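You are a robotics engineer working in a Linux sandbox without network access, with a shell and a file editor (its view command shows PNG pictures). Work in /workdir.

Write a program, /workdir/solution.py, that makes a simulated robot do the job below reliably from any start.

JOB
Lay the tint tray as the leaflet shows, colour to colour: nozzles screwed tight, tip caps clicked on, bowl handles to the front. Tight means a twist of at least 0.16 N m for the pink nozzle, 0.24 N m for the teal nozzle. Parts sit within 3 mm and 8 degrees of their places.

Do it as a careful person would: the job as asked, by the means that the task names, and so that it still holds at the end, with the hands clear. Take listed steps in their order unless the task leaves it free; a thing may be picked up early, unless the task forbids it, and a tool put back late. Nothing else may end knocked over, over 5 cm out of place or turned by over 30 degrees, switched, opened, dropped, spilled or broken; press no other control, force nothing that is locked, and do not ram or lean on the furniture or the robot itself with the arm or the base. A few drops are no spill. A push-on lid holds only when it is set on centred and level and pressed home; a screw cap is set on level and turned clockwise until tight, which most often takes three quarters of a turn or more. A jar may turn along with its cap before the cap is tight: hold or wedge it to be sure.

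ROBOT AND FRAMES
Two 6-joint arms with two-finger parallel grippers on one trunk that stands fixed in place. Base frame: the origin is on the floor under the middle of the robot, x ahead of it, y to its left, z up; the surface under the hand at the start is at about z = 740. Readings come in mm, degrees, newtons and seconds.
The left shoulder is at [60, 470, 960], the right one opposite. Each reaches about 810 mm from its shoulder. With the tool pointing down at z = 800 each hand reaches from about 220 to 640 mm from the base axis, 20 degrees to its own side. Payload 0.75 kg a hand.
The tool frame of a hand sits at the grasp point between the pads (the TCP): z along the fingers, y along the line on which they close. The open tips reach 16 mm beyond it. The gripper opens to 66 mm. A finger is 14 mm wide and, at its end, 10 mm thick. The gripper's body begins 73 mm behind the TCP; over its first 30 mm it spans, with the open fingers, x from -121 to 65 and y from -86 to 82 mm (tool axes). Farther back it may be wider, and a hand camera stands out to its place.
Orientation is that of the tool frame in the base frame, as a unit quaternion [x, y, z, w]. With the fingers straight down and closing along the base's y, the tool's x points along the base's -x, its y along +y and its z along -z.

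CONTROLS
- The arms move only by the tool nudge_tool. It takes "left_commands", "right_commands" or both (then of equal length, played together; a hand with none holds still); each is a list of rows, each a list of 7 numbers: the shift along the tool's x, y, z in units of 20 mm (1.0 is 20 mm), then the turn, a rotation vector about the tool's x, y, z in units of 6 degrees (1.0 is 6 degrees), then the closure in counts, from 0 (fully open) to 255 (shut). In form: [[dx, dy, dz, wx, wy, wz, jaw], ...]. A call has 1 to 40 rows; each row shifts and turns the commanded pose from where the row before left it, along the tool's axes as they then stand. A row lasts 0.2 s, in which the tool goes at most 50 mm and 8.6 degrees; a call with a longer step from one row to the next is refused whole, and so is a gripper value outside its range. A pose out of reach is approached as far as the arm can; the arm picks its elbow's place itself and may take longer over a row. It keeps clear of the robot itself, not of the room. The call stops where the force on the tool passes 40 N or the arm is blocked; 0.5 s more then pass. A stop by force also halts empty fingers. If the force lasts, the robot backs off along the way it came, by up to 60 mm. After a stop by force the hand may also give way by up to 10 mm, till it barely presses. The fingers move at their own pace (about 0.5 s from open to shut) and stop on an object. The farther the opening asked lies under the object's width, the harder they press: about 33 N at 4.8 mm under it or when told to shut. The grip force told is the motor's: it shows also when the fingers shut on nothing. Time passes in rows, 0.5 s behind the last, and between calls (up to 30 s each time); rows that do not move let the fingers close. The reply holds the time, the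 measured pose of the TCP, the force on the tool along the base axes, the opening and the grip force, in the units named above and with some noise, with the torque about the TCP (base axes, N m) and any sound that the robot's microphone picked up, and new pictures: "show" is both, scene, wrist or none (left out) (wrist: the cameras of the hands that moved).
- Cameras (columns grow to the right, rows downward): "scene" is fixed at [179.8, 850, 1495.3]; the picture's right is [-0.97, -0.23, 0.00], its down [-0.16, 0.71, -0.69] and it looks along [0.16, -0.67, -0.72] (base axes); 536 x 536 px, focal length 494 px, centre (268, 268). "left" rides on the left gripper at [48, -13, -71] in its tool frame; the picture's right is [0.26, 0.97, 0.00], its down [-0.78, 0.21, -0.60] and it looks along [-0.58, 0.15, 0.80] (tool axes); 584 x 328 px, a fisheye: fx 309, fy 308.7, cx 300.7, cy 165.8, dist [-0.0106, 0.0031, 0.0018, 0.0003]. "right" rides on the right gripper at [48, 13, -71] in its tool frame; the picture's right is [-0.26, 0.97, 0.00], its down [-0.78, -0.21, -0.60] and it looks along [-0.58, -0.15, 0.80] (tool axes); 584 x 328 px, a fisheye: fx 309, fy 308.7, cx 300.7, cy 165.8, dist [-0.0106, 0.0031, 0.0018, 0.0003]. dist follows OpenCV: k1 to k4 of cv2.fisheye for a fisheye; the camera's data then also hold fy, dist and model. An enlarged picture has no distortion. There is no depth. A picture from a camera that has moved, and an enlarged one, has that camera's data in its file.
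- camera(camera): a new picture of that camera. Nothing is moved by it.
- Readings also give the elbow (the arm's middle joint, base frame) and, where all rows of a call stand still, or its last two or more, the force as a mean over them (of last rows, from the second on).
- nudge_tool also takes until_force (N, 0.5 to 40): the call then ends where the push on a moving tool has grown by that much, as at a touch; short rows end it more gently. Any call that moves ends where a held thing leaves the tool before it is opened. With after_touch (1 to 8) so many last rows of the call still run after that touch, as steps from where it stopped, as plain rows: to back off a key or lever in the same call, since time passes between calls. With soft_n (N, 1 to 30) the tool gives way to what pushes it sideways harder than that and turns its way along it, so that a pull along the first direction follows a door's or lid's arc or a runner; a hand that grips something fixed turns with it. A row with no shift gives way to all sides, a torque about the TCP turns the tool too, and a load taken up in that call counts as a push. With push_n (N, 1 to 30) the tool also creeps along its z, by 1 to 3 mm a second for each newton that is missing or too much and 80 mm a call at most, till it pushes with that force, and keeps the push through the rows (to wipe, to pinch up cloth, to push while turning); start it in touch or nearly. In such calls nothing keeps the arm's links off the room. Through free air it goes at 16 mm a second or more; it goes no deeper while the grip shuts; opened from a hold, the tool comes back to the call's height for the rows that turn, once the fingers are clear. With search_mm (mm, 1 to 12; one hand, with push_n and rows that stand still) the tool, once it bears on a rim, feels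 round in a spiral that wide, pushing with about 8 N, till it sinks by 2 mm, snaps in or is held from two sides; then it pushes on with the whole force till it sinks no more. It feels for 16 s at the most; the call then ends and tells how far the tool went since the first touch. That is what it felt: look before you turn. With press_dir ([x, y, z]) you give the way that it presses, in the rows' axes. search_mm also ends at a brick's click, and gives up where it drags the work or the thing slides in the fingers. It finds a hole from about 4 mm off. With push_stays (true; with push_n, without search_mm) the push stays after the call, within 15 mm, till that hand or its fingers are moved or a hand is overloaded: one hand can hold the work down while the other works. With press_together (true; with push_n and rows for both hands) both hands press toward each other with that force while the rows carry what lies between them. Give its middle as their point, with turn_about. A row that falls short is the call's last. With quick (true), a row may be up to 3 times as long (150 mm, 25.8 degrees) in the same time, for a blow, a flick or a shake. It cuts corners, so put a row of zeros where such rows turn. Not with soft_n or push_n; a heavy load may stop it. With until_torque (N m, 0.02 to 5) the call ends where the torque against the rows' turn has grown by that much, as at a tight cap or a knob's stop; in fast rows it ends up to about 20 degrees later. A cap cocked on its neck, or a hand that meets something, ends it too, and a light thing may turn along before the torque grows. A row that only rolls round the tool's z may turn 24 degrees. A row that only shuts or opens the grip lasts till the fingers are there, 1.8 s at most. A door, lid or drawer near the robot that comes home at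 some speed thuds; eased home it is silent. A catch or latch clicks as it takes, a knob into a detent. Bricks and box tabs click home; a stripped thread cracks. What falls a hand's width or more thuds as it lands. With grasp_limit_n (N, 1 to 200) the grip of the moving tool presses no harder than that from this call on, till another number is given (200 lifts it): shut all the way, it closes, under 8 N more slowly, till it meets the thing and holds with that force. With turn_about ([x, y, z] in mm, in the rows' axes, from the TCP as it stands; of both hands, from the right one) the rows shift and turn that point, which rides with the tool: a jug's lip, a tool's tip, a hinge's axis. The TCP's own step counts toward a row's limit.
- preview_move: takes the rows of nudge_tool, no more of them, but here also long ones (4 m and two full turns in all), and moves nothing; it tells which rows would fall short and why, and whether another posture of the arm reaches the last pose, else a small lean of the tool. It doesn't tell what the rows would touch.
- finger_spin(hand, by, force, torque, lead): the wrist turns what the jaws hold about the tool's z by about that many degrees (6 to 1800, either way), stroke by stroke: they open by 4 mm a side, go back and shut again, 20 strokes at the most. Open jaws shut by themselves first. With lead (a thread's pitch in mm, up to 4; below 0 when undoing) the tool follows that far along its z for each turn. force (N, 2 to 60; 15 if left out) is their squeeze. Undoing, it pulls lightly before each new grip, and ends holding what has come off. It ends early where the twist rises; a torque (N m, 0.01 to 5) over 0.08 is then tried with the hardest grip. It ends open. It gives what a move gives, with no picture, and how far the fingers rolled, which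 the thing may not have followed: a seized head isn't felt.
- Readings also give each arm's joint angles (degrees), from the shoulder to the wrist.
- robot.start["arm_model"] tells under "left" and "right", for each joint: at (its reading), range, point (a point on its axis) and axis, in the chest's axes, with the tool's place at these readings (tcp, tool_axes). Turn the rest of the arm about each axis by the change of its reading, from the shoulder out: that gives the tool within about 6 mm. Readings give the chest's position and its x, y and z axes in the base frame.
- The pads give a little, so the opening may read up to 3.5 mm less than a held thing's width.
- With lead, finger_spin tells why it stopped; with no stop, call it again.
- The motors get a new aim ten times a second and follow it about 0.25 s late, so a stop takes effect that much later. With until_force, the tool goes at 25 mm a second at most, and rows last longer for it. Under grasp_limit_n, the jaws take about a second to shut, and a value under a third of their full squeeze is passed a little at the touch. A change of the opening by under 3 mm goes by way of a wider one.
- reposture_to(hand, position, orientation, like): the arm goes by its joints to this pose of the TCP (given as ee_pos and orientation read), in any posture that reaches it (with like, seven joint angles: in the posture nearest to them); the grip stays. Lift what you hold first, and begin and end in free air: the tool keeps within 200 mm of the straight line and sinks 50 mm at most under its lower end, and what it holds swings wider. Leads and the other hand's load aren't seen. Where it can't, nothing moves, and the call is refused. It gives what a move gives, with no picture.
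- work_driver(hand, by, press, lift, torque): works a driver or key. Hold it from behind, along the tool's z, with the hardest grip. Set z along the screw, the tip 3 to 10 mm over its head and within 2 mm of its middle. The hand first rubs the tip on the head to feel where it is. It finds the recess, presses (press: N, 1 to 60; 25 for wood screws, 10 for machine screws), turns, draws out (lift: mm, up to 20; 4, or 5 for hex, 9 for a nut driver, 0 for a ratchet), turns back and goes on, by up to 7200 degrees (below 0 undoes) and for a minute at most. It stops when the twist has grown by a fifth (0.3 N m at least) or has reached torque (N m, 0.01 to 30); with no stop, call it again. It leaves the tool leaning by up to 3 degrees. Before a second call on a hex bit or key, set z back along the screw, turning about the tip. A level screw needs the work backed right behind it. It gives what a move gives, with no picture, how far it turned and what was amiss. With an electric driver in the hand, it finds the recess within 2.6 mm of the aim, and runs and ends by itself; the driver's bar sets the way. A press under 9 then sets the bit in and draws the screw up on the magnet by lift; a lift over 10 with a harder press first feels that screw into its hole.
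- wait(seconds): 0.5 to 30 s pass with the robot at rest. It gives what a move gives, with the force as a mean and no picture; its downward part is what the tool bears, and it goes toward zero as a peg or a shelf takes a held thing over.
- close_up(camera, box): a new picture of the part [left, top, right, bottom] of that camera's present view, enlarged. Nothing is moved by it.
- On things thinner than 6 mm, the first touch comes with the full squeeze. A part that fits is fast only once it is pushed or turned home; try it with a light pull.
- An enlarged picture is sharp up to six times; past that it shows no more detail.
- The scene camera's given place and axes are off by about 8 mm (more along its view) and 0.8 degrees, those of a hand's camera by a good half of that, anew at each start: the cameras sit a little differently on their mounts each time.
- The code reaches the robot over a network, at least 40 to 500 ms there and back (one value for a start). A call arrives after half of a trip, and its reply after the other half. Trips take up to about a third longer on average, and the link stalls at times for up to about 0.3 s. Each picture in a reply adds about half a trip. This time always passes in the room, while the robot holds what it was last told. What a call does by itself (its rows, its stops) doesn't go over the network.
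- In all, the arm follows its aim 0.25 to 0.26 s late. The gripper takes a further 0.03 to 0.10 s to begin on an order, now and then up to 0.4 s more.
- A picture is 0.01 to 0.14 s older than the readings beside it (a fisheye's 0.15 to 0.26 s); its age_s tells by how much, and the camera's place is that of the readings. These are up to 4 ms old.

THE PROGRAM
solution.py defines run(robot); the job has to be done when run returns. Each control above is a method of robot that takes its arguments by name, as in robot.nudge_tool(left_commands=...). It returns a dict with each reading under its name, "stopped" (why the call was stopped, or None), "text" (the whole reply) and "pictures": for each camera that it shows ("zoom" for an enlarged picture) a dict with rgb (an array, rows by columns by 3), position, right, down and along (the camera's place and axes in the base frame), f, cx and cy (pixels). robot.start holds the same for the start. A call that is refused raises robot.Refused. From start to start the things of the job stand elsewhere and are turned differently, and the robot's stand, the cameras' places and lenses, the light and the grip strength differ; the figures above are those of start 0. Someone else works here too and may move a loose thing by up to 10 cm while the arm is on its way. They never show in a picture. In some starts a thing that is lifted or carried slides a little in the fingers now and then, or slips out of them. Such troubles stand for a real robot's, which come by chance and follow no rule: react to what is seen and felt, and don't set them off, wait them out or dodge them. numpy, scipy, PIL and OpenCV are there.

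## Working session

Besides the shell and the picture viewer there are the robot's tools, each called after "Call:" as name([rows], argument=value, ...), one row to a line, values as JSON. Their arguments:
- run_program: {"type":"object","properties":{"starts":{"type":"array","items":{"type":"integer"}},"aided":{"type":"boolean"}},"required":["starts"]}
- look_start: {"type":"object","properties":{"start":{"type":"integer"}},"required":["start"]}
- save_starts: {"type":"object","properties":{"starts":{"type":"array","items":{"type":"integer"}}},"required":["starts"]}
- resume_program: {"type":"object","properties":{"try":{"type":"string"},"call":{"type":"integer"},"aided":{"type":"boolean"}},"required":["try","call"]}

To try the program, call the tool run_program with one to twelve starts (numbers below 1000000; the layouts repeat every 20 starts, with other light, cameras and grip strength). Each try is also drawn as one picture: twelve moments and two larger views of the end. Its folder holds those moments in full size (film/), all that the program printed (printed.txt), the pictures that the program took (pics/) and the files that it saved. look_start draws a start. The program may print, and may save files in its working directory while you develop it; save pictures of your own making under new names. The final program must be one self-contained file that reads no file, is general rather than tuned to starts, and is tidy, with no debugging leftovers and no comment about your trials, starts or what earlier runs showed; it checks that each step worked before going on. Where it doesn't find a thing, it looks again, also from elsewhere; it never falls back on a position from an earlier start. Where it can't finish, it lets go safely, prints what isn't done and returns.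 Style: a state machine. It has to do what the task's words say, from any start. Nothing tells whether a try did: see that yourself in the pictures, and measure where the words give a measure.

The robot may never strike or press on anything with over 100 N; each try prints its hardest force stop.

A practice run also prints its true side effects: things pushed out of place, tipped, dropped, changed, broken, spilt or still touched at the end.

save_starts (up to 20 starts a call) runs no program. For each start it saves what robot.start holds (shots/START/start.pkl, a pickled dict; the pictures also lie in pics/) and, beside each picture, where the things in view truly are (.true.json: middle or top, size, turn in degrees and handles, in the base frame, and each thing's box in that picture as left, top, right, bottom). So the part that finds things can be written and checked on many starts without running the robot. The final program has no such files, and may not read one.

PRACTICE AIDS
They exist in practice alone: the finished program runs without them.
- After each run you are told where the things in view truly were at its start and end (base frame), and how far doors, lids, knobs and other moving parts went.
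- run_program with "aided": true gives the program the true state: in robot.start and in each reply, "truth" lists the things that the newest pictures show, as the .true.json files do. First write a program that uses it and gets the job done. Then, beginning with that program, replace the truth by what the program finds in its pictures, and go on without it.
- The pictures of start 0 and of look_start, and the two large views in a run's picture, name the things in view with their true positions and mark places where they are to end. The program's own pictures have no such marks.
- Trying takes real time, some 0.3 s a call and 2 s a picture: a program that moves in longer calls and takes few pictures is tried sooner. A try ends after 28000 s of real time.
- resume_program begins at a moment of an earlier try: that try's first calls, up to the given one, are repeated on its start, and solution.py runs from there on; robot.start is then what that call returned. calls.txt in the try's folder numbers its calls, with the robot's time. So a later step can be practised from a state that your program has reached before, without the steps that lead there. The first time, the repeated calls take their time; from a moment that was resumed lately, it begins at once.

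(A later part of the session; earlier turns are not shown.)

```bash
cd /workdir && cat src/e_room.py src/h_sight.py src/k_scout.py; cat nt.sh rg.sh bld.py
```

```text
# ---------------------------------------------------------------- the room, and keeping clear of it

BACK_OFF = 45.0


class Solids:
    """Convex pieces, each grown by its margin, for quick tests against many points."""

    def __init__(self, pieces, margins, pose=np.eye(4)):
        faces = [piece.faces @ invert(pose) - [0, 0, 0, margin] for piece, margin in zip(pieces, margins)]
        self.starts = np.cumsum([0] + [len(some) for some in faces[:-1]])
        self.faces = np.concatenate(faces).astype(np.float32)
        skins = [np.r_[piece.skin(24.0), piece.points[::max(1, len(piece.points) // 16)]] for piece in pieces]
        self.points = carry(pose, np.concatenate(skins))
        self.margins = np.repeat(margins, [len(skin) for skin in skins])

    def distance(self, points):
        if not len(points):
            return 99.0
        return float(np.maximum.reduceat(self.faces[:, :3] @ points.T.astype(np.float32) + self.faces[:, 3:], self.starts).min())


@functools.lru_cache(maxsize=None)
def hand_solids(side, gap):
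    return Solids(hand_shape(side, gap), [0.0, 0.0, 4.0, 4.0, 4.0, 4.0])


UPPER_BALLS = np.array([[0, 0, 0, 0, 0, 0, 0, 0, 28, 59.5], [60, 100, 140, 175, 210, 240, 270, 296, 300, 300],
                        [55, 40, 30, 30, 30, 30, 32, 40, 50, 53]])
FORE_BALLS = np.array([[0.1, 0.17, 0.22, 0.27, 0.32, 0.37, 0.42, 0.48, 0.55, 0.63, 0.72, 0.81, 0.9, 1.0],
                       [46, 30, 26, 26, 26, 26, 26, 29, 31, 35, 37, 38, 38, 38]])
BALL_RADII = np.r_[UPPER_BALLS[2], FORE_BALLS[1]]


def arm_balls(side, q):
    """The tool's pose, and the centres of balls that fill the upper arm and the forearm."""
    elbow, wrist, pose = links(side, q)
    upper = SHOULDER[side] + UPPER_BALLS[:2].T @ (_about_z(q[0]) @ _about_y(q[1]))[:, ::2].T
    return pose, np.r_[upper, elbow + np.outer(FORE_BALLS[0], wrist - elbow)]


class Room:
    """The furniture, the things on the table and the arms."""

    def __init__(self):
        self.tray = Thing("tray", tray_shape() + TRAY_RIM)
        self.rest = Thing("brush rest", BRUSH_REST)
        self.parts = [Thing("%s %s" % (name, kind.name), kind.shape(colour), kind, colour)
                      for kind in LEAFLET for name, colour in (("pink", PINK), ("teal", TEAL))]
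        self.corner = None
        self.arms = []

    def part(self, kind, colour):
        return next(part for part in self.parts if part.kind is kind and part.colour == colour)

    def things(self):
        return [thing for thing in [self.tray, self.rest] + self.parts if thing.pose is not None]

    def base_of(self, part):
        """The thing that carries the part once it is in its place."""
        below = {NOZZLE: BOTTLE, CAP: NOZZLE}.get(part.kind)
        return self.part(below, part.colour) if below else self.tray

    def seat_of(self, part, base=None):
        """The part's pose in its place, but for its spin."""
        base = self.base_of(part).pose if base is None else base
        if part.kind.name in SOCKETS:
            x, y = SOCKETS[part.kind.name][:2]
            return base @ shift(x, y * part.colour, FLOOR)
        return base @ shift(z=NOZZLE_SEAT if part.kind is NOZZLE else CAP_SEAT)

    def move(self, thing, pose):
        """Gives a thing a new believed pose; the parts that sit in or on it go along."""
        for part in self.parts:
            if part.seated and self.base_of(part) is thing:
                self.move(part, pose @ invert(thing.pose) @ part.pose)
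        thing.pose = pose

    def forget(self, thing):
        """Drops what is known of a part's place, and of those on it."""
        for part in self.parts:
            if part.seated and self.base_of(part) is thing:
                self.forget(part)
        thing.pose = thing.grip = None
        thing.seated = thing.propped = thing.done = False

    def spin_error(self, part):
        """By how much a seated part is turned from how it should stand."""
        spin, period = heading((invert(self.tray.pose) @ part.pose)[:3, 0]) - part.kind.spin, part.kind.period
        return 0.0 if part.kind in ROUND else (spin + period / 2) % period - period / 2

    def on_rest(self):
        """The brushes that lie level and raised over the table."""
        lying_free = [part for part in self.things() if part.kind is BRUSH and part.grip is None and not part.propped]
        return [part for part in lying_free if 9 < part.centre()[2] - TABLE < 18 and self.ground(part.centre()) == TABLE]

    def place_rest(self):
        """Takes the brush rest, which has no colour to be seen by, to lie under its brushes."""
        brushes = [part.pose for part in self.on_rest()]
        middle = np.mean([carry(pose, [0, 0, 107]) for pose in brushes], axis=0) if brushes else None
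        if brushes and (self.rest.pose is None or len(brushes) > 1 or norm(middle - self.rest.centre()) > 45):
            self.rest.pose = shift(*middle[:2], TABLE) @ turn(z=heading(brushes[0][:3, 2]) + 90)

    def ground(self, place):
        """The height of the table, or of the tray's floor, at this place."""
        x, y, _ = carry(invert(self.tray.pose), place)
        return TABLE + FLOOR * (abs(x) < 100 and abs(y) < 165)

    def on_table(self, place):
        return (place[:2] > self.corner - 15).all() and (place[:2] < self.tray.pose[:2, 3] + [420, 520]).all()

    def boxes(self):
        """The furniture as boxes: the way into each one's frame, and its half sizes."""
        def box(*span):
            return shift(*-np.mean(span, axis=1)), np.ptp(span, axis=1) / 2

        boxes = [box((-300, 172), (-640, 640), (820, 882)), box((150, 1000), (-1000, 2000), (600, TABLE))]
        if self.corner is not None:
            x, y = self.corner
            boxes += [box((x + 85, x + 430), (y - 900, y - 37), (0, 1345)), box((x + 68, x + 430), (y - 900, y - 20), (1295, 1345))]
        if self.tray.pose is not None:
            x, y = self.tray.pose[:2, 3]
            behind = [thing.points()[:, 0].max() + 10 for thing in self.things() if thing.grip is None]
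            leaflet = shift(max(behind + [x + 245]), y + 325, TABLE) @ turn(y=34) @ shift(50, 0, 165)
            boxes += [(invert(leaflet), np.array([50, 600, 165])), (invert(self.tray.pose), np.array([100, 165, FLOOR]))]
        return boxes

    def space(self, arm, without=(), alone=False):
        return Space(self, arm, without, alone)


class Space:
    """The room as it stands now, as one arm has to reckon with it."""

    def __init__(self, room, arm, without, alone):
        self.side = arm.side
        standing = [thing.points() for thing in room.things() if thing.grip is None and thing not in without]
        self.cloud = np.concatenate(standing + [np.zeros((1, 3))])
        boxes = room.boxes()
        self.turns = np.concatenate([into[:3, :3] for into, _ in boxes])
        self.shifts = np.concatenate([into[:3, 3] for into, _ in boxes])[:, None]
        self.halves = np.concatenate([half for _, half in boxes])[:, None]
        other = next(one for one in room.arms if one is not arm)
        pose, centres = arm_balls(other.side, other.home if alone else other.q)
        hand = carry(pose, hand_solids(other.side, OPEN).points[::4])
        self.other, self.other_radii = np.r_[centres, hand], np.r_[BALL_RADII, np.full(len(hand), 15.0)] + 28.0

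    def off_furniture(self, points):
        beyond = (np.abs(self.turns @ points.T + self.shifts) - self.halves).reshape(-1, 3, len(points))
        return (np.sqrt((np.maximum(beyond, 0) ** 2).sum(axis=1)) + np.minimum(beyond.max(axis=1), 0)).min(axis=0)

    def clearance(self, q, gap, load=None):
        """How far the arm, and the solids `load` in its hand, keep from everything, beyond their margins."""
        pose, centres = arm_balls(self.side, q)
        least, radii, limb = 99.0, BALL_RADII, len(BALL_RADII)
        for solids in [hand_solids(self.side, float(round(gap)))] + ([load] if load else []):
            points = carry(pose, solids.points)
            centres, radii = np.r_[centres, points], np.r_[radii, solids.margins]
            near = ((self.cloud > points.min(axis=0) - 30) & (self.cloud < points.max(axis=0) + 30)).all(axis=1)
            least = min(least, solids.distance(carry(invert(pose), self.cloud[near])))
        least = min(least, (self.off_furniture(centres) - radii).min())
        if least < -2.0:
            return least
        low = np.flatnonzero(centres[:limb, 2] < TABLE + 260)
        if len(low):
            least = min(least, (cdist(centres[low], self.cloud[::4]).min(axis=1) - radii[low]).min() - 6.0)
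        few = np.r_[0:limb, limb:len(centres):4]
        return min(least, (cdist(centres[few], self.other) - radii[few, None] - self.other_radii).min())


# ---------------------------------------------------------------- looking at things

TRAY_CORNERS = np.array([[x, y, z] for x in (-82, 92) for y in (-150, 150) for z in (FLOOR, 40)])


class Sight:
    """Measures where things are: with the hand cameras, and with the scene camera for a second opinion."""

    def __init__(self, robot, room):
        self.robot, self.room = robot, room
        self.scene = View(robot.start["pictures"]["scene"])

    def blockers(self, view, subject):
        """All else that the view shows, as patches."""
        others = [thing for thing in self.room.things() if thing is not subject]
        return sum((patches(view, thing.pose, thing.pieces, view.scale_at(thing.centre())) for thing in others), view.fingers)

    def freedom(self, thing, off):
        """The axes in which a thing may be out of its believed pose by about `off`, and how far in each."""
        if thing.grip is not None:
            shares = [0.5, 0.0, 0.5, 1.5, 2.5, 3.0] if thing.kind is BOWL else [1.0, 0.0, 1.0, 1.5, 2.5, 1.0]
            return thing.pose @ invert(thing.grip) @ shift(4, 0, 10), np.array(shares) * off + [0, 0.5, 0, 0, 0, 0]
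        if thing.seated:
            return thing.pose, [off, off, off / 2, off / 2, off / 2, 0.0 if thing.kind in ROUND else 3.0 + 2.0 * off]
        level = shift(*thing.centre()) @ turn(z=heading(thing.pose[:3, 2]))
        if thing.propped:
            return level, [off, off, off, 8.0, 2.0 * off, 2.0 * off]
        if abs(thing.pose[2, 2]) < 0.7:
            return level, [off, off, 1.2, {TUBE: 8.0, BRUSH: 3.0}.get(thing.kind, 0.0), 1.0 if thing.kind is BRUSH else 1.5, 2.0 * off]
        return level, [off, off, 1.0, 0.5, 0.5, 0.0 if thing.kind in ROUND else off * (0.5 if thing is self.room.tray else 2.0)]

    def fit(self, thing, views, off=2.5, start=None):
        about, spread = self.freedom(thing, off)
        first = float(np.clip(2.0 * off * max(view.scale_at(thing.centre()) for view in views), 8, 36))
        reaches = [3.0] * 3 if start else np.geomspace(first, 3.0, 5).round().tolist() + [3.0]
        return Fit(views, thing.pieces, thing.pose, spread, about, reaches, [self.blockers(view, thing) for view in views], start)

    def refit(self, thing, views, off=2.5, start=None):
        """Fits the thing to the views, and takes that for its pose if the fit is good."""
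        fit = self.fit(thing, views, off, start)
        if fit.good:
            if thing.grip is not None:
                thing.grip = thing.grip @ invert(thing.pose) @ fit.pose
            self.room.move(thing, fit.pose)
        return fit

    def confirm(self, thing, views, off=3.0):
        """Whether the thing may still be about where it is believed to be; it is followed there."""
        return not (self.refit(thing, views, off).denied and self.refit(thing, views, 8.0).denied)

    def follow_grip(self, part, view):
        """Follows a held part where it has slid in the fingers; else hardly moves it along the line of sight."""
        fits = [self.fit(part, [view], off) for off in (2.5, 6.0)]
        fit = fits[fits[1].count > 1.15 * fits[0].count + 3]
        slid = norm(carry(fit.pose, part.middle) - part.centre()) > 3.0 or angle_between(fit.pose[:3, 2], part.pose[:3, 2]) > 5
        return self.refit(part, [view], 4.0 if slid else 0.25, start=fit)

    def viewpoints(self, arm, target, distances, leans, aside=0.0):
        """Free postures from which the arm's camera has the target in sight, clear of its fingers."""
        router = Router(self.room, arm, alone=True)
        ray = unit(arm.mount[:3, :3] @ [aside, -0.15, 1.0])
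        for distance, lean, yaw in itertools.product(distances, leans, range(0, 360, 20)):
            pose = pointing((0, 0, 0), yaw, lean)
            pose[:3, 3] = target - pose[:3, :3] @ (arm.mount[:3, 3] + ray * distance)
            q = posture(arm.side, pose)
            sight_line = np.linspace(carry(pose, arm.mount[:3, 3]), target, 12)[:8]
            easy = q is not None and q[2] > STRETCHED - 10 and strain(q) < 1.5
            if easy and router.passes([q], 25.0, CRUISE) and router.space.off_furniture(sight_line).min() > 25:
                yield q

    def seek_tray(self, view, spread):
        """The tray's fit in a view whose camera may be off by `spread`; None if it isn't seen well."""
        tray = self.room.tray
        rough = find_tray(view, tray.pose[:3, 3], 70)
        if rough is None:
            return None
        fit = Fit([view], tray.pieces, match_roughly(view, rough, tray.pieces, 30), spread, view.pose, (14, 10, 7, 4, 3, 3))
        return fit if fit.support > 0.5 and fit.count > 120 else None

    def sight_tray(self, arm):
        """Looks at the tray and keeps its pose as the hand camera sees it."""
        view = arm.look(carry(self.room.tray.pose, TRAY_CORNERS))
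        fit = self.seek_tray(view, [30, 30, 30, 10, 10, 10])
        if fit:
            doubt = np.linalg.inv(fit.information[:6, :6] + 1e-6 * np.eye(6)) + np.diag([0.3] * 3 + [0.06] * 3) ** 2
            arm.sightings.append((arm.angles, invert(view.pose) @ fit.pose, np.linalg.cholesky(np.linalg.inv(doubt)).T))

    def overlook(self, points, span):
        """An enlarged picture from the scene camera."""
        return View(self.robot.close_up(camera="scene", box=self.scene.box_around(points, span))["pictures"]["zoom"], self.scene.pose)

    def place_scene_camera(self):
        tray = self.room.tray
        view = self.overlook(carry(tray.pose, TRAY_CORNERS), 440.0)
        fit = self.seek_tray(view, [15, 15, 25, 1.5, 1.5, 1.5])
        note('scene', fit and (fit.count, fit.support, step_of(invert(view.pose) @ tray.pose @ invert(fit.pose) @ view.pose)))
        if fit:
            self.scene.pose = tray.pose @ invert(fit.pose) @ view.pose

    def cross_check(self, part, view, socket):
        """Fits a held part to the hand's view and to the scene camera's, which is tied to the tray round this socket."""
        tray, second = self.room.tray, self.overlook(np.r_[part.points(), socket[:3, 3] + ring(50, 0)], 240.0)
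        tie = Fit([second], tray.pieces, tray.pose, [5, 5, 0, 0, 0, 1], socket, (14, 10, 7, 4, 3, 3), [self.blockers(second, tray)])
        note('  tie', tie.count, tie.support, tie.x[:6])
        if not tie.good:
            return False
        second.pose, second.doubt, view.doubt = tray.pose @ invert(tie.pose) @ second.pose, 0.3, 1.5
        fit = Fit([view, second], part.pieces, part.pose, [2.5, 2.5, 2.5, 3, 3, 4], part.pose @ invert(part.grip), (16, 11, 8, 5, 3, 3),
                  [self.blockers(one, part) for one in (view, second)])
        note('  cross', fit.found, fit.expected, 'foot moved', fit.pose[:3, 3] - part.pose[:3, 3], 'hand off', fit.x[6:9], 'doubt', fit.doubt_at([0, 0, 0]), versus(part), versus(part, fit.pose))
        seen = fit.found[1] > max(25, 0.35 * fit.expected[1])
        if seen:
            part.grip, part.pose = part.grip @ invert(part.pose) @ fit.pose, fit.pose
        return seen

    def calibrate(self):
        """Fits the joints' offsets, the cameras' mounts and the tray's pose to all sightings of the tray."""
        arms, guess = self.room.arms, self.room.tray.pose
        spread = np.r_[np.tile([3, 2, 2, 5, 3, 4, 4, 4, 4, 0.3, 0.3, 0.3], len(arms)), 30, 30, 10]

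        def tray_at(x):
            return shift(*guess[:2, 3] + x[-3:-1], TABLE) @ turn(z=heading(guess[:3, 0]) + x[-1])

        def misses(x):
            found = [x / spread]
            for k, arm in enumerate(arms):
                mount = arm.given_mount @ step(x[12 * k + 6:12 * k + 12])
                for angles, seen, weight in arm.sightings:
                    camera = forward(arm.side, angles + x[12 * k:12 * k + 6]) @ mount
                    found.append(weight @ step_of(invert(camera) @ tray_at(x) @ invert(seen)))
            return np.concatenate(found)

        x = least_squares(misses, np.zeros(len(spread)), loss="soft_l1", f_scale=2.0, x_scale=spread).x
        for k, arm in enumerate(arms):
            arm.offset = x[12 * k:12 * k + 6]
            arm.mount = arm.given_mount @ step(x[12 * k + 6:12 * k + 12])
        self.room.tray.pose = tray_at(x)


def spread_out(items, count, key):
    """So many of the items, as unlike each other as may be."""
    keys, chosen = np.array([key(item) for item in items]), [0]
    while len(chosen) < min(count, len(items)):
        chosen.append(int(cdist(keys, keys[chosen]).min(axis=1).argmax()))
    return [items[k] for k in chosen] if items else []


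# ---------------------------------------------------------------- looking round the table

WORK_AREA = np.array([390.0, 130.0, TABLE])


class Scout:
    """Takes the hand cameras round the table. Each tour is made from other places than the one before."""

    def __init__(self, room, sight, hands):
        self.room, self.sight, self.hands = room, sight, hands
        self.finder = Finder(room, sight)
        self.tours = 0

    def tour(self, arm, postures, count, key=None):
        """Stops the arm in so many of these postures, as unlike each other as may be."""
        self.tours += 1
        first = 7 * self.tours % max(len(postures), 1)
        stops = spread_out(postures[first:] + postures[:first], count, key or (lambda q: (forward(arm.side, q) @ arm.mount)[:3, 3]))
        for q in sorted(stops, key=lambda q: q[5], reverse=bool(arm.q[5] > 0)):
            try:
                self.hands.go(arm, forward(arm.side, q))
            except NoWay:
                continue
            if not arm.load and arm.opening < OPEN:
                arm.set_fingers(OPEN)
            yield

    def views_of(self, target, radius, count=2):
        """Pictures of the ground round the target, taken by the arm that has it handiest; one with a load can't make way."""
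        arms = [arm for arm in self.room.arms if arm.load] or self.room.arms
        for arm in sorted(arms, key=lambda arm: norm(target - SHOULDER[arm.side])):
            leans = range(-30, 80 if arm.load else 40, 20)
            postures = list(self.sight.viewpoints(arm, target, np.array([1.45, 1.7, 2.0, 2.4]) * radius, leans))
            if len(postures) > 3:
                break
        easiest = min(map(strain, postures), default=0.0)
        postures = [q for q in postures if strain(q) < easiest + 0.5]
        views = [arm.look(target + ring(radius, 0), doubt=1.5) for _ in self.tour(arm, postures, count)]
        return views or [arm.look(target + ring(radius, 0), doubt=1.5)]

    def find_tray(self):
        """Looks for the tray from well above the table."""
        arm = self.room.arms[0]
        postures = [q for q in self.sight.viewpoints(arm, WORK_AREA, (400, 450), (-20, 0)) if forward(arm.side, q)[1, 3] > 150]
        for _ in self.tour(arm, postures, 5):
            pose = find_tray(arm.look(WORK_AREA + ring(300, 0)), WORK_AREA, 220)
            if pose is not None:
                self.room.move(self.room.tray, pose)
                return
        raise Trouble("the tray is not to be seen")

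    def calibrate(self, arm):
        """Sights the tray from many postures, which tell the arm's offsets."""
        postures = list(self.sight.viewpoints(arm, carry(self.room.tray.pose, [10, 0, 20]), (270, 330, 390), (-20, 0, 20, 40)))
        for count in (7, 4, 4):
            for _ in self.tour(arm, postures, count, lambda q: q / [20, 20, 20, 30, 25, 70]):
                self.sight.sight_tray(arm)
            if len(arm.sightings) >= 6:
                self.sight.calibrate()
                note('calibrated', arm.side, len(arm.sightings), arm.offset, versus(self.room.tray))
                return
        raise Trouble("the %s hand does not see the tray well" % arm.side)

    def find_corner(self):
        """Looks for the corner of the table, beside which the shelf stands."""
        arm, target = self.room.arms[0], self.room.tray.pose[:3, 3] + [-60, -300, 0]
        postures = [q for q in self.sight.viewpoints(arm, target, (380, 440, 500), (-20, 0, 20, 35))
                    if (forward(arm.side, q) @ arm.mount)[0, 3] > max(target[0] - 80, 220)]
        corner = find_corner([arm.look(target + ring(240, 0)) for _ in self.tour(arm, postures, 3)], self.room.tray.pose)
        note('corner', len(postures), corner)
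        if corner is None:
            raise Trouble("the corner of the table is not to be seen")
        self.room.corner = corner

    def survey(self):
        """Looks all round the tray for the parts whose place is not known."""
        targets = [carry(self.room.tray.pose @ turn(z=angle), [270, 0, 15]) for angle in (-100, -50, 0, 50, 100)]
        views = [view for target in targets for view in self.views_of(target, 210.0)]
        self.finder.find(views, PLAIN_PASSES + ((0.72, True),))

    def look_closer(self, part):
        """Looks from nearer by at what was most like a lost part."""
        if part in self.finder.hints:
            self.finder.find_anyhow(self.views_of(self.finder.hints.pop(part)[1], 140.0, 4))

    def look_again(self, place):
        """Looks round this place: follows the things that have moved a little and searches for those that are gone."""
        room, sight = self.room, self.sight
        views = self.views_of(np.r_[place[:2], TABLE + 15], 180.0, 3)
        if sight.refit(room.tray, views, 3.0).denied:
            self.find_tray()
            sight.refit(room.tray, self.views_of(room.tray.centre(), 180.0, 2), 6.0)
        for part in room.parts:
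            if part.pose is not None and part.grip is None:
                fit = sight.refit(part, views, 3.0)
                if fit.denied or fit.expected.sum() >= 16 and fit.support < 0.55 and not part.seated:
                    room.forget(part)
        self.finder.find_anyhow(views)
#!/bin/bash
# nt.sh RUN [grep pattern]
cut -c1-${W:-210} runs/$1*/notes.txt | sed 's/\.0,/,/g; s/\.0\]/]/g; s/\.00 / /g; s/  */ /g' | grep -E "${2:-.}"
#!/bin/bash
# rg.sh RUN FROM TO [exclude regex]
W=${W:-170} ./nt.sh $1 | awk -F'[][ ]' -v a=$2 -v b=$3 '$2>=a && $2<=b' | grep -vE "${4:-zzz}" | sed "s/np.int64//g; s/ [0-9]*s\]/]/; s/tilt true/tt/; s/doubt/d/; s/^\[//"
"""bld.py EXP [RUN CALL]: builds solution.py from src + harness + exp, optionally with a checkpoint"""
import sys,glob,pickle,zlib,base64
src=''.join(open(f).read().rstrip('\n')+'\n\n\n' for f in sorted(glob.glob('/workdir/src/[a-z]_*.py')))
open('/workdir/lib0.py','w').write(src)
if sys.argv[1]=='final': open('/workdir/solution.py','w').write(src.rstrip('\n')+'\n');sys.exit()
res=''
if len(sys.argv)>2:
    C=pickle.load(open(f'/workdir/runs/{sys.argv[2]}/checkpoints.pkl','rb'))
    if len(sys.argv)==3: [print(k,c['name']) for k,c in C.items()];sys.exit()
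    res=base64.b64encode(zlib.compress(pickle.dumps(C[int(sys.argv[3])]))).decode()
out=src+open('/workdir/exp/harness.py').read()+'RESUME=%r\n'%res+open('/workdir/exp/common.py').read()+open(f'/workdir/exp/{sys.argv[1]}.py').read()
compile(out,'solution.py','exec');open('/workdir/solution.py','w').write(out)
```

```bash
cd /workdir && cat exp/harness.py | head -120; ./nt.sh 037_start51 'PLAN|TROUBLE|placed' | awk -F'[][ ]' '$2>=700 && $2<=1200' | cut -c1-170
```

```text
# ================================================================ DEV HARNESS
import sys, pickle, time, base64, zlib, traceback, builtins
np.set_printoptions(precision=2,suppress=True,linewidth=190)
LOG=[];DEV=dict(calls=0,truth={},t=0.0,checkpoints={},cpu=time.process_time())
NOTES=[]
def note(*a): NOTES.append(' '.join(['[%d %.0fs]'%(DEV['calls'],DEV['t'])]+[('%.2f'%v if isinstance(v,(float,np.floating)) else str(v)) for v in a]))
class Logged:
    def __init__(s,robot):
        s.r=robot;s.Refused=robot.Refused;s.start=dict(robot.start);s._truth(robot.start)
    def _truth(s,r):
        if r.get('truth'):
            for t in r['truth']: DEV['truth'][t['name']]=dict(t,call=DEV['calls'])
    def __getattr__(s,name):
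        def call(**k):
            DEV['calls']+=1
            r=getattr(s.r,name)(**k);s._truth(r);DEV['t']=r.get('time_s',DEV['t'])
            e=dict(tag='call',n=DEV['calls'],name=name,args={a:b for a,b in k.items() if 'commands' not in a},reply={a:b for a,b in r.items() if a not in('pictures','truth','text')})
            extra=[l for l in r['text'].split('\n') if l.strip() and not l.startswith(('left_','right_','time_s','chest','stops so far')) and 'joints allow a turn' not in l and name!='close_up']
            if extra: e['extra']=extra;note('   text:',' | '.join(extra)[:400])
            LOG.append(e);return r
        return call
TN={'bottle':'banded bottle','tube':'tint tube','brush':'colour brush','bowl':'colour bowl','nozzle':'nozzle','tip cap':'tip cap'}
def tname(p): return p.name[:5]+TN[p.kind.name] if p.kind else {'tray':'tint tray'}.get(p.name,p.name)
def tpose(n,t):
    c=np.array(t['centre'],float)
    if 'tube' in n: return shift(*c)@turn(z=t['yaw']-90)@turn(y=95)@shift(z=-60)
    if 'colour brush' in n: return shift(c[0],c[1],753.5)@turn(z=t['yaw']+(90 if 'pink' in n else -90))@turn(y=90)@shift(z=-95)
    if 'bowl' in n: return shift(c[0],c[1],740)@turn(z=t['yaw'])@shift(x=-14.5)
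    if 'tray' in n or 'rest' in n: return shift(c[0],c[1],740)@turn(z=t['yaw']+90)
    return shift(c[0],c[1],740)
def versus(thing,pose=None):
    t=DEV['truth'].get(tname(thing))
    if not t or DEV['calls']-t['call']>0 or thing.pose is None: return ''
    pose=thing.pose if pose is None else pose
    mid=carry(pose,thing.middle if thing.name!='tray' else [0,0,26])
    return 'err %s tilt true %s mine %.1f'%(mid-np.array(t['centre']),t.get('tilt'),angle_between(pose[:3,2],UP))
_look=Arm.look
def look(s,*a,**k):
    v=_look(s,*a,**k);v.n=DEV['calls']
    LOG.append(dict(tag='view',n=v.n,side=s.side,png=cv2.imencode('.png',v.rgb)[1].tobytes(),pose=v.pose.copy(),f=v.focal[0],c=v.centre,state=state(s.room),truth={n:t for n,t in DEV['truth'].items() if t['call']==v.n}));return v
Arm.look=look
_over=Sight.overlook
def overlook(s,*a,**k):
    v=_over(s,*a,**k);v.n=DEV['calls']
    LOG.append(dict(tag='view',n=v.n,side='scene',png=cv2.imencode('.png',v.rgb)[1].tobytes(),pose=v.pose.copy(),f=v.focal[0],c=v.centre,state=state(s.room),truth={n:t for n,t in DEV['truth'].items() if t['call']==v.n}));return v
Sight.overlook=overlook
_refit=Sight.refit;_fit=Sight.fit
def fit(s,thing,views,*a,**k):
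    DEV['fit']=f=_fit(s,thing,views,*a,**k);LOG.append(dict(tag='fit',name=thing.name,views=[getattr(v,'n',None) for v in views],before=thing.pose.copy(),pose=f.pose,count=f.count,support=f.support));return f
def refit(s,thing,views,*a,**k):
    b=thing.pose.copy();r=_refit(s,thing,views,*a,**k);f=DEV['fit']
    note('  fit',thing.name,'OK' if r.good else 'DENIED' if r.denied else 'weak','n',f.found,'sup %.2f'%f.support,'moved',carry(f.pose,thing.middle)-carry(b,thing.middle),'%.1fdeg'%norm(turn_of(f.pose@invert(b))),'doubt %.1f'%f.doubt_at([0,0,0]),versus(thing));return r
Sight.fit=fit;Sight.refit=refit
_send=Arm.send
def send(s,goals,**k):
    try: _send(s,goals,**k)
    finally: LOG.append(dict(tag='send',n=DEV['calls'],side=s.side,rows=len(goals),aimed=s.aimed.copy(),angles=s.angles.copy(),edge=usual_lag(s.side,s.q)+s.trim,pose=s.pose.copy(),gap=s.gap,by=sys._getframe(2).f_code.co_name))
Arm.send=send
PLAINTYPES=(int,float,bool,str,type(None),np.ndarray,np.floating,np.bool_)
def state(room):
    plain=lambda o,skip:{k:(v.copy() if isinstance(v,np.ndarray) else v) for k,v in vars(o).items() if isinstance(v,PLAINTYPES) and k not in skip}
    return dict(corner=room.corner,things={t.name:plain(t,('skin','middle','kind')) for t in [room.tray,room.rest]+room.parts},
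        arms={a.side:dict(plain(a,('load',)),load=a.load and a.load.name) for a in room.arms})
def checkpoint(job,name):
    name+=' '+str(job.part and job.part.name)
    DEV['checkpoints'][DEV['calls']]=dict(state(job.room),name=name,lens=DEV['lens'],truth=dict(DEV['truth']),calls=DEV['calls'],tours=job.scout.tours,part=job.part and job.part.name,unweighed=[p.name for p in job.unweighed])
def restore(job,c):
    room=job.room;room.corner=c['corner'];by={t.name:t for t in [room.tray,room.rest]+room.parts}
    for n,d in c['things'].items(): vars(by[n]).update(d)
    for a in room.arms:
        vars(a).update(c['arms'][a.side]);a.load=a.load and by[a.load]
    job.scout.tours=c['tours'];job.part=by.get(c['part']);job.ready=True;job.unweighed=[by[n] for n in c['unweighed']]
def harness(robot,work):
    c=pickle.loads(zlib.decompress(base64.b64decode(RESUME))) if RESUME else None
    r=Logged(robot)
    if c:
        DEV['calls']=c['calls'];DEV['truth']=dict(c['truth']);r.start=dict(c['arms']['left']['reply0'],pictures=c['lens']) if 0 else dict(r.start,pictures=c['lens'])
        if 'left_ee_pos' not in r.start: r.start=dict(r.wait(seconds=0.5),pictures=c['lens'])
    DEV['lens']={s:dict(p,rgb=np.zeros_like(p['rgb'])) for s,p in r.start['pictures'].items()}
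    try: work(r,c)
    except Exception as e: note(traceback.format_exc());print('CRASH',repr(e)[:200])
    finally:
        note('END cpu %.0f'%(time.process_time()-DEV['cpu']));open('notes.txt','w').write('\n'.join(NOTES)+'\n');pickle.dump(LOG,open('log.pkl','wb'));pickle.dump(DEV['checkpoints'],open('checkpoints.pkl','wb'))
[766 1262s] PLAN pink tip cap [('left', 0, np.int64(315), 2.5, 'F')]
[811 1343s] placed pink tip cap True 0.00
[811 1343s] PLAN teal tip cap [('right', 4, np.int64(135), 2.9, 'F')]
[870 1422s] TROUBLE the teal tip cap does not click on
[879 1435s] PLAN teal tip cap [('right', 30, np.int64(0), 4.2, 'F')]
[908 1472s] TROUBLE the teal tip cap does not click on
[926 1519s] PLAN teal tip cap [('right', 30, np.int64(0), 6.8, 'F')]
[951 1567s] TROUBLE the teal tip cap does not click on
[968 1617s] PLAN teal tip cap [('right', 30, np.int64(0), 3, array([ 110., -220., 0.]))]
[991 1670s] TROUBLE the teal tip cap is not seen where it was put
[1172 2243s] PLAN pink bottle [('left', 0, np.int64(270), 1.5, 'F')]
```

```bash
cd /workdir && cat src/c_shapes.py | sed -n 1,132p | grep -n -A14 -E "def (nozzle|cap|bottle)_shape"; grep -n -E "NOZZLE_SEAT|CAP_SEAT" src/c_shapes.py
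```

```text
59:def bottle_shape(colour):
60-    return [turned(PLAIN, (20.5, 0), (22, 2), (22, 66)), turned(colour, (22.1, 66), (22.1, 87)),
61-            turned(PLAIN, (22.1, 87), (11.5, 100)), turned(PLAIN, (11.5, 100), (11.5, 114)),
62-            turned(DARK, (8.45, 113.9), (8.45, 114))]
63-
64-
65:def nozzle_shape(colour):
66-    return [turned(colour, (15.45, 0), (15.45, 16.9), (14.7, 17.9)), turned(colour, (11, 17.9), (5.9, 31)),
67-            turned(colour, (5.9, 31), (5.65, 38)), turned(PLAIN, (2.8, 38), (2.8, 46), (1.3, 50))]
68-
69-
70:def cap_shape(colour):
71-    return [turned(colour, (6.05, 0), (6.05, 17), (5.2, 18))]
72-
73-
74-def tube_shape(colour):
75-    def section(z):
76-        t = (z - 24) / 96
77-        return ring(12.2 - 10.7 * t, z, across=12.2 + 6.6 * t)
78-
79-    return [turned(PLAIN, (8, 0), (9, 1), (9, 20)), Piece(PLAIN, ring(9, 20), section(24), section(38)),
80-            Piece(colour, section(38), section(111)), Piece(PLAIN, section(111), section(120))]
81-
82-
83-def brush_shape(colour):
84-    def section(half, z):
129:NOZZLE_SEAT = 100.0
130:CAP_SEAT = 38.0
```

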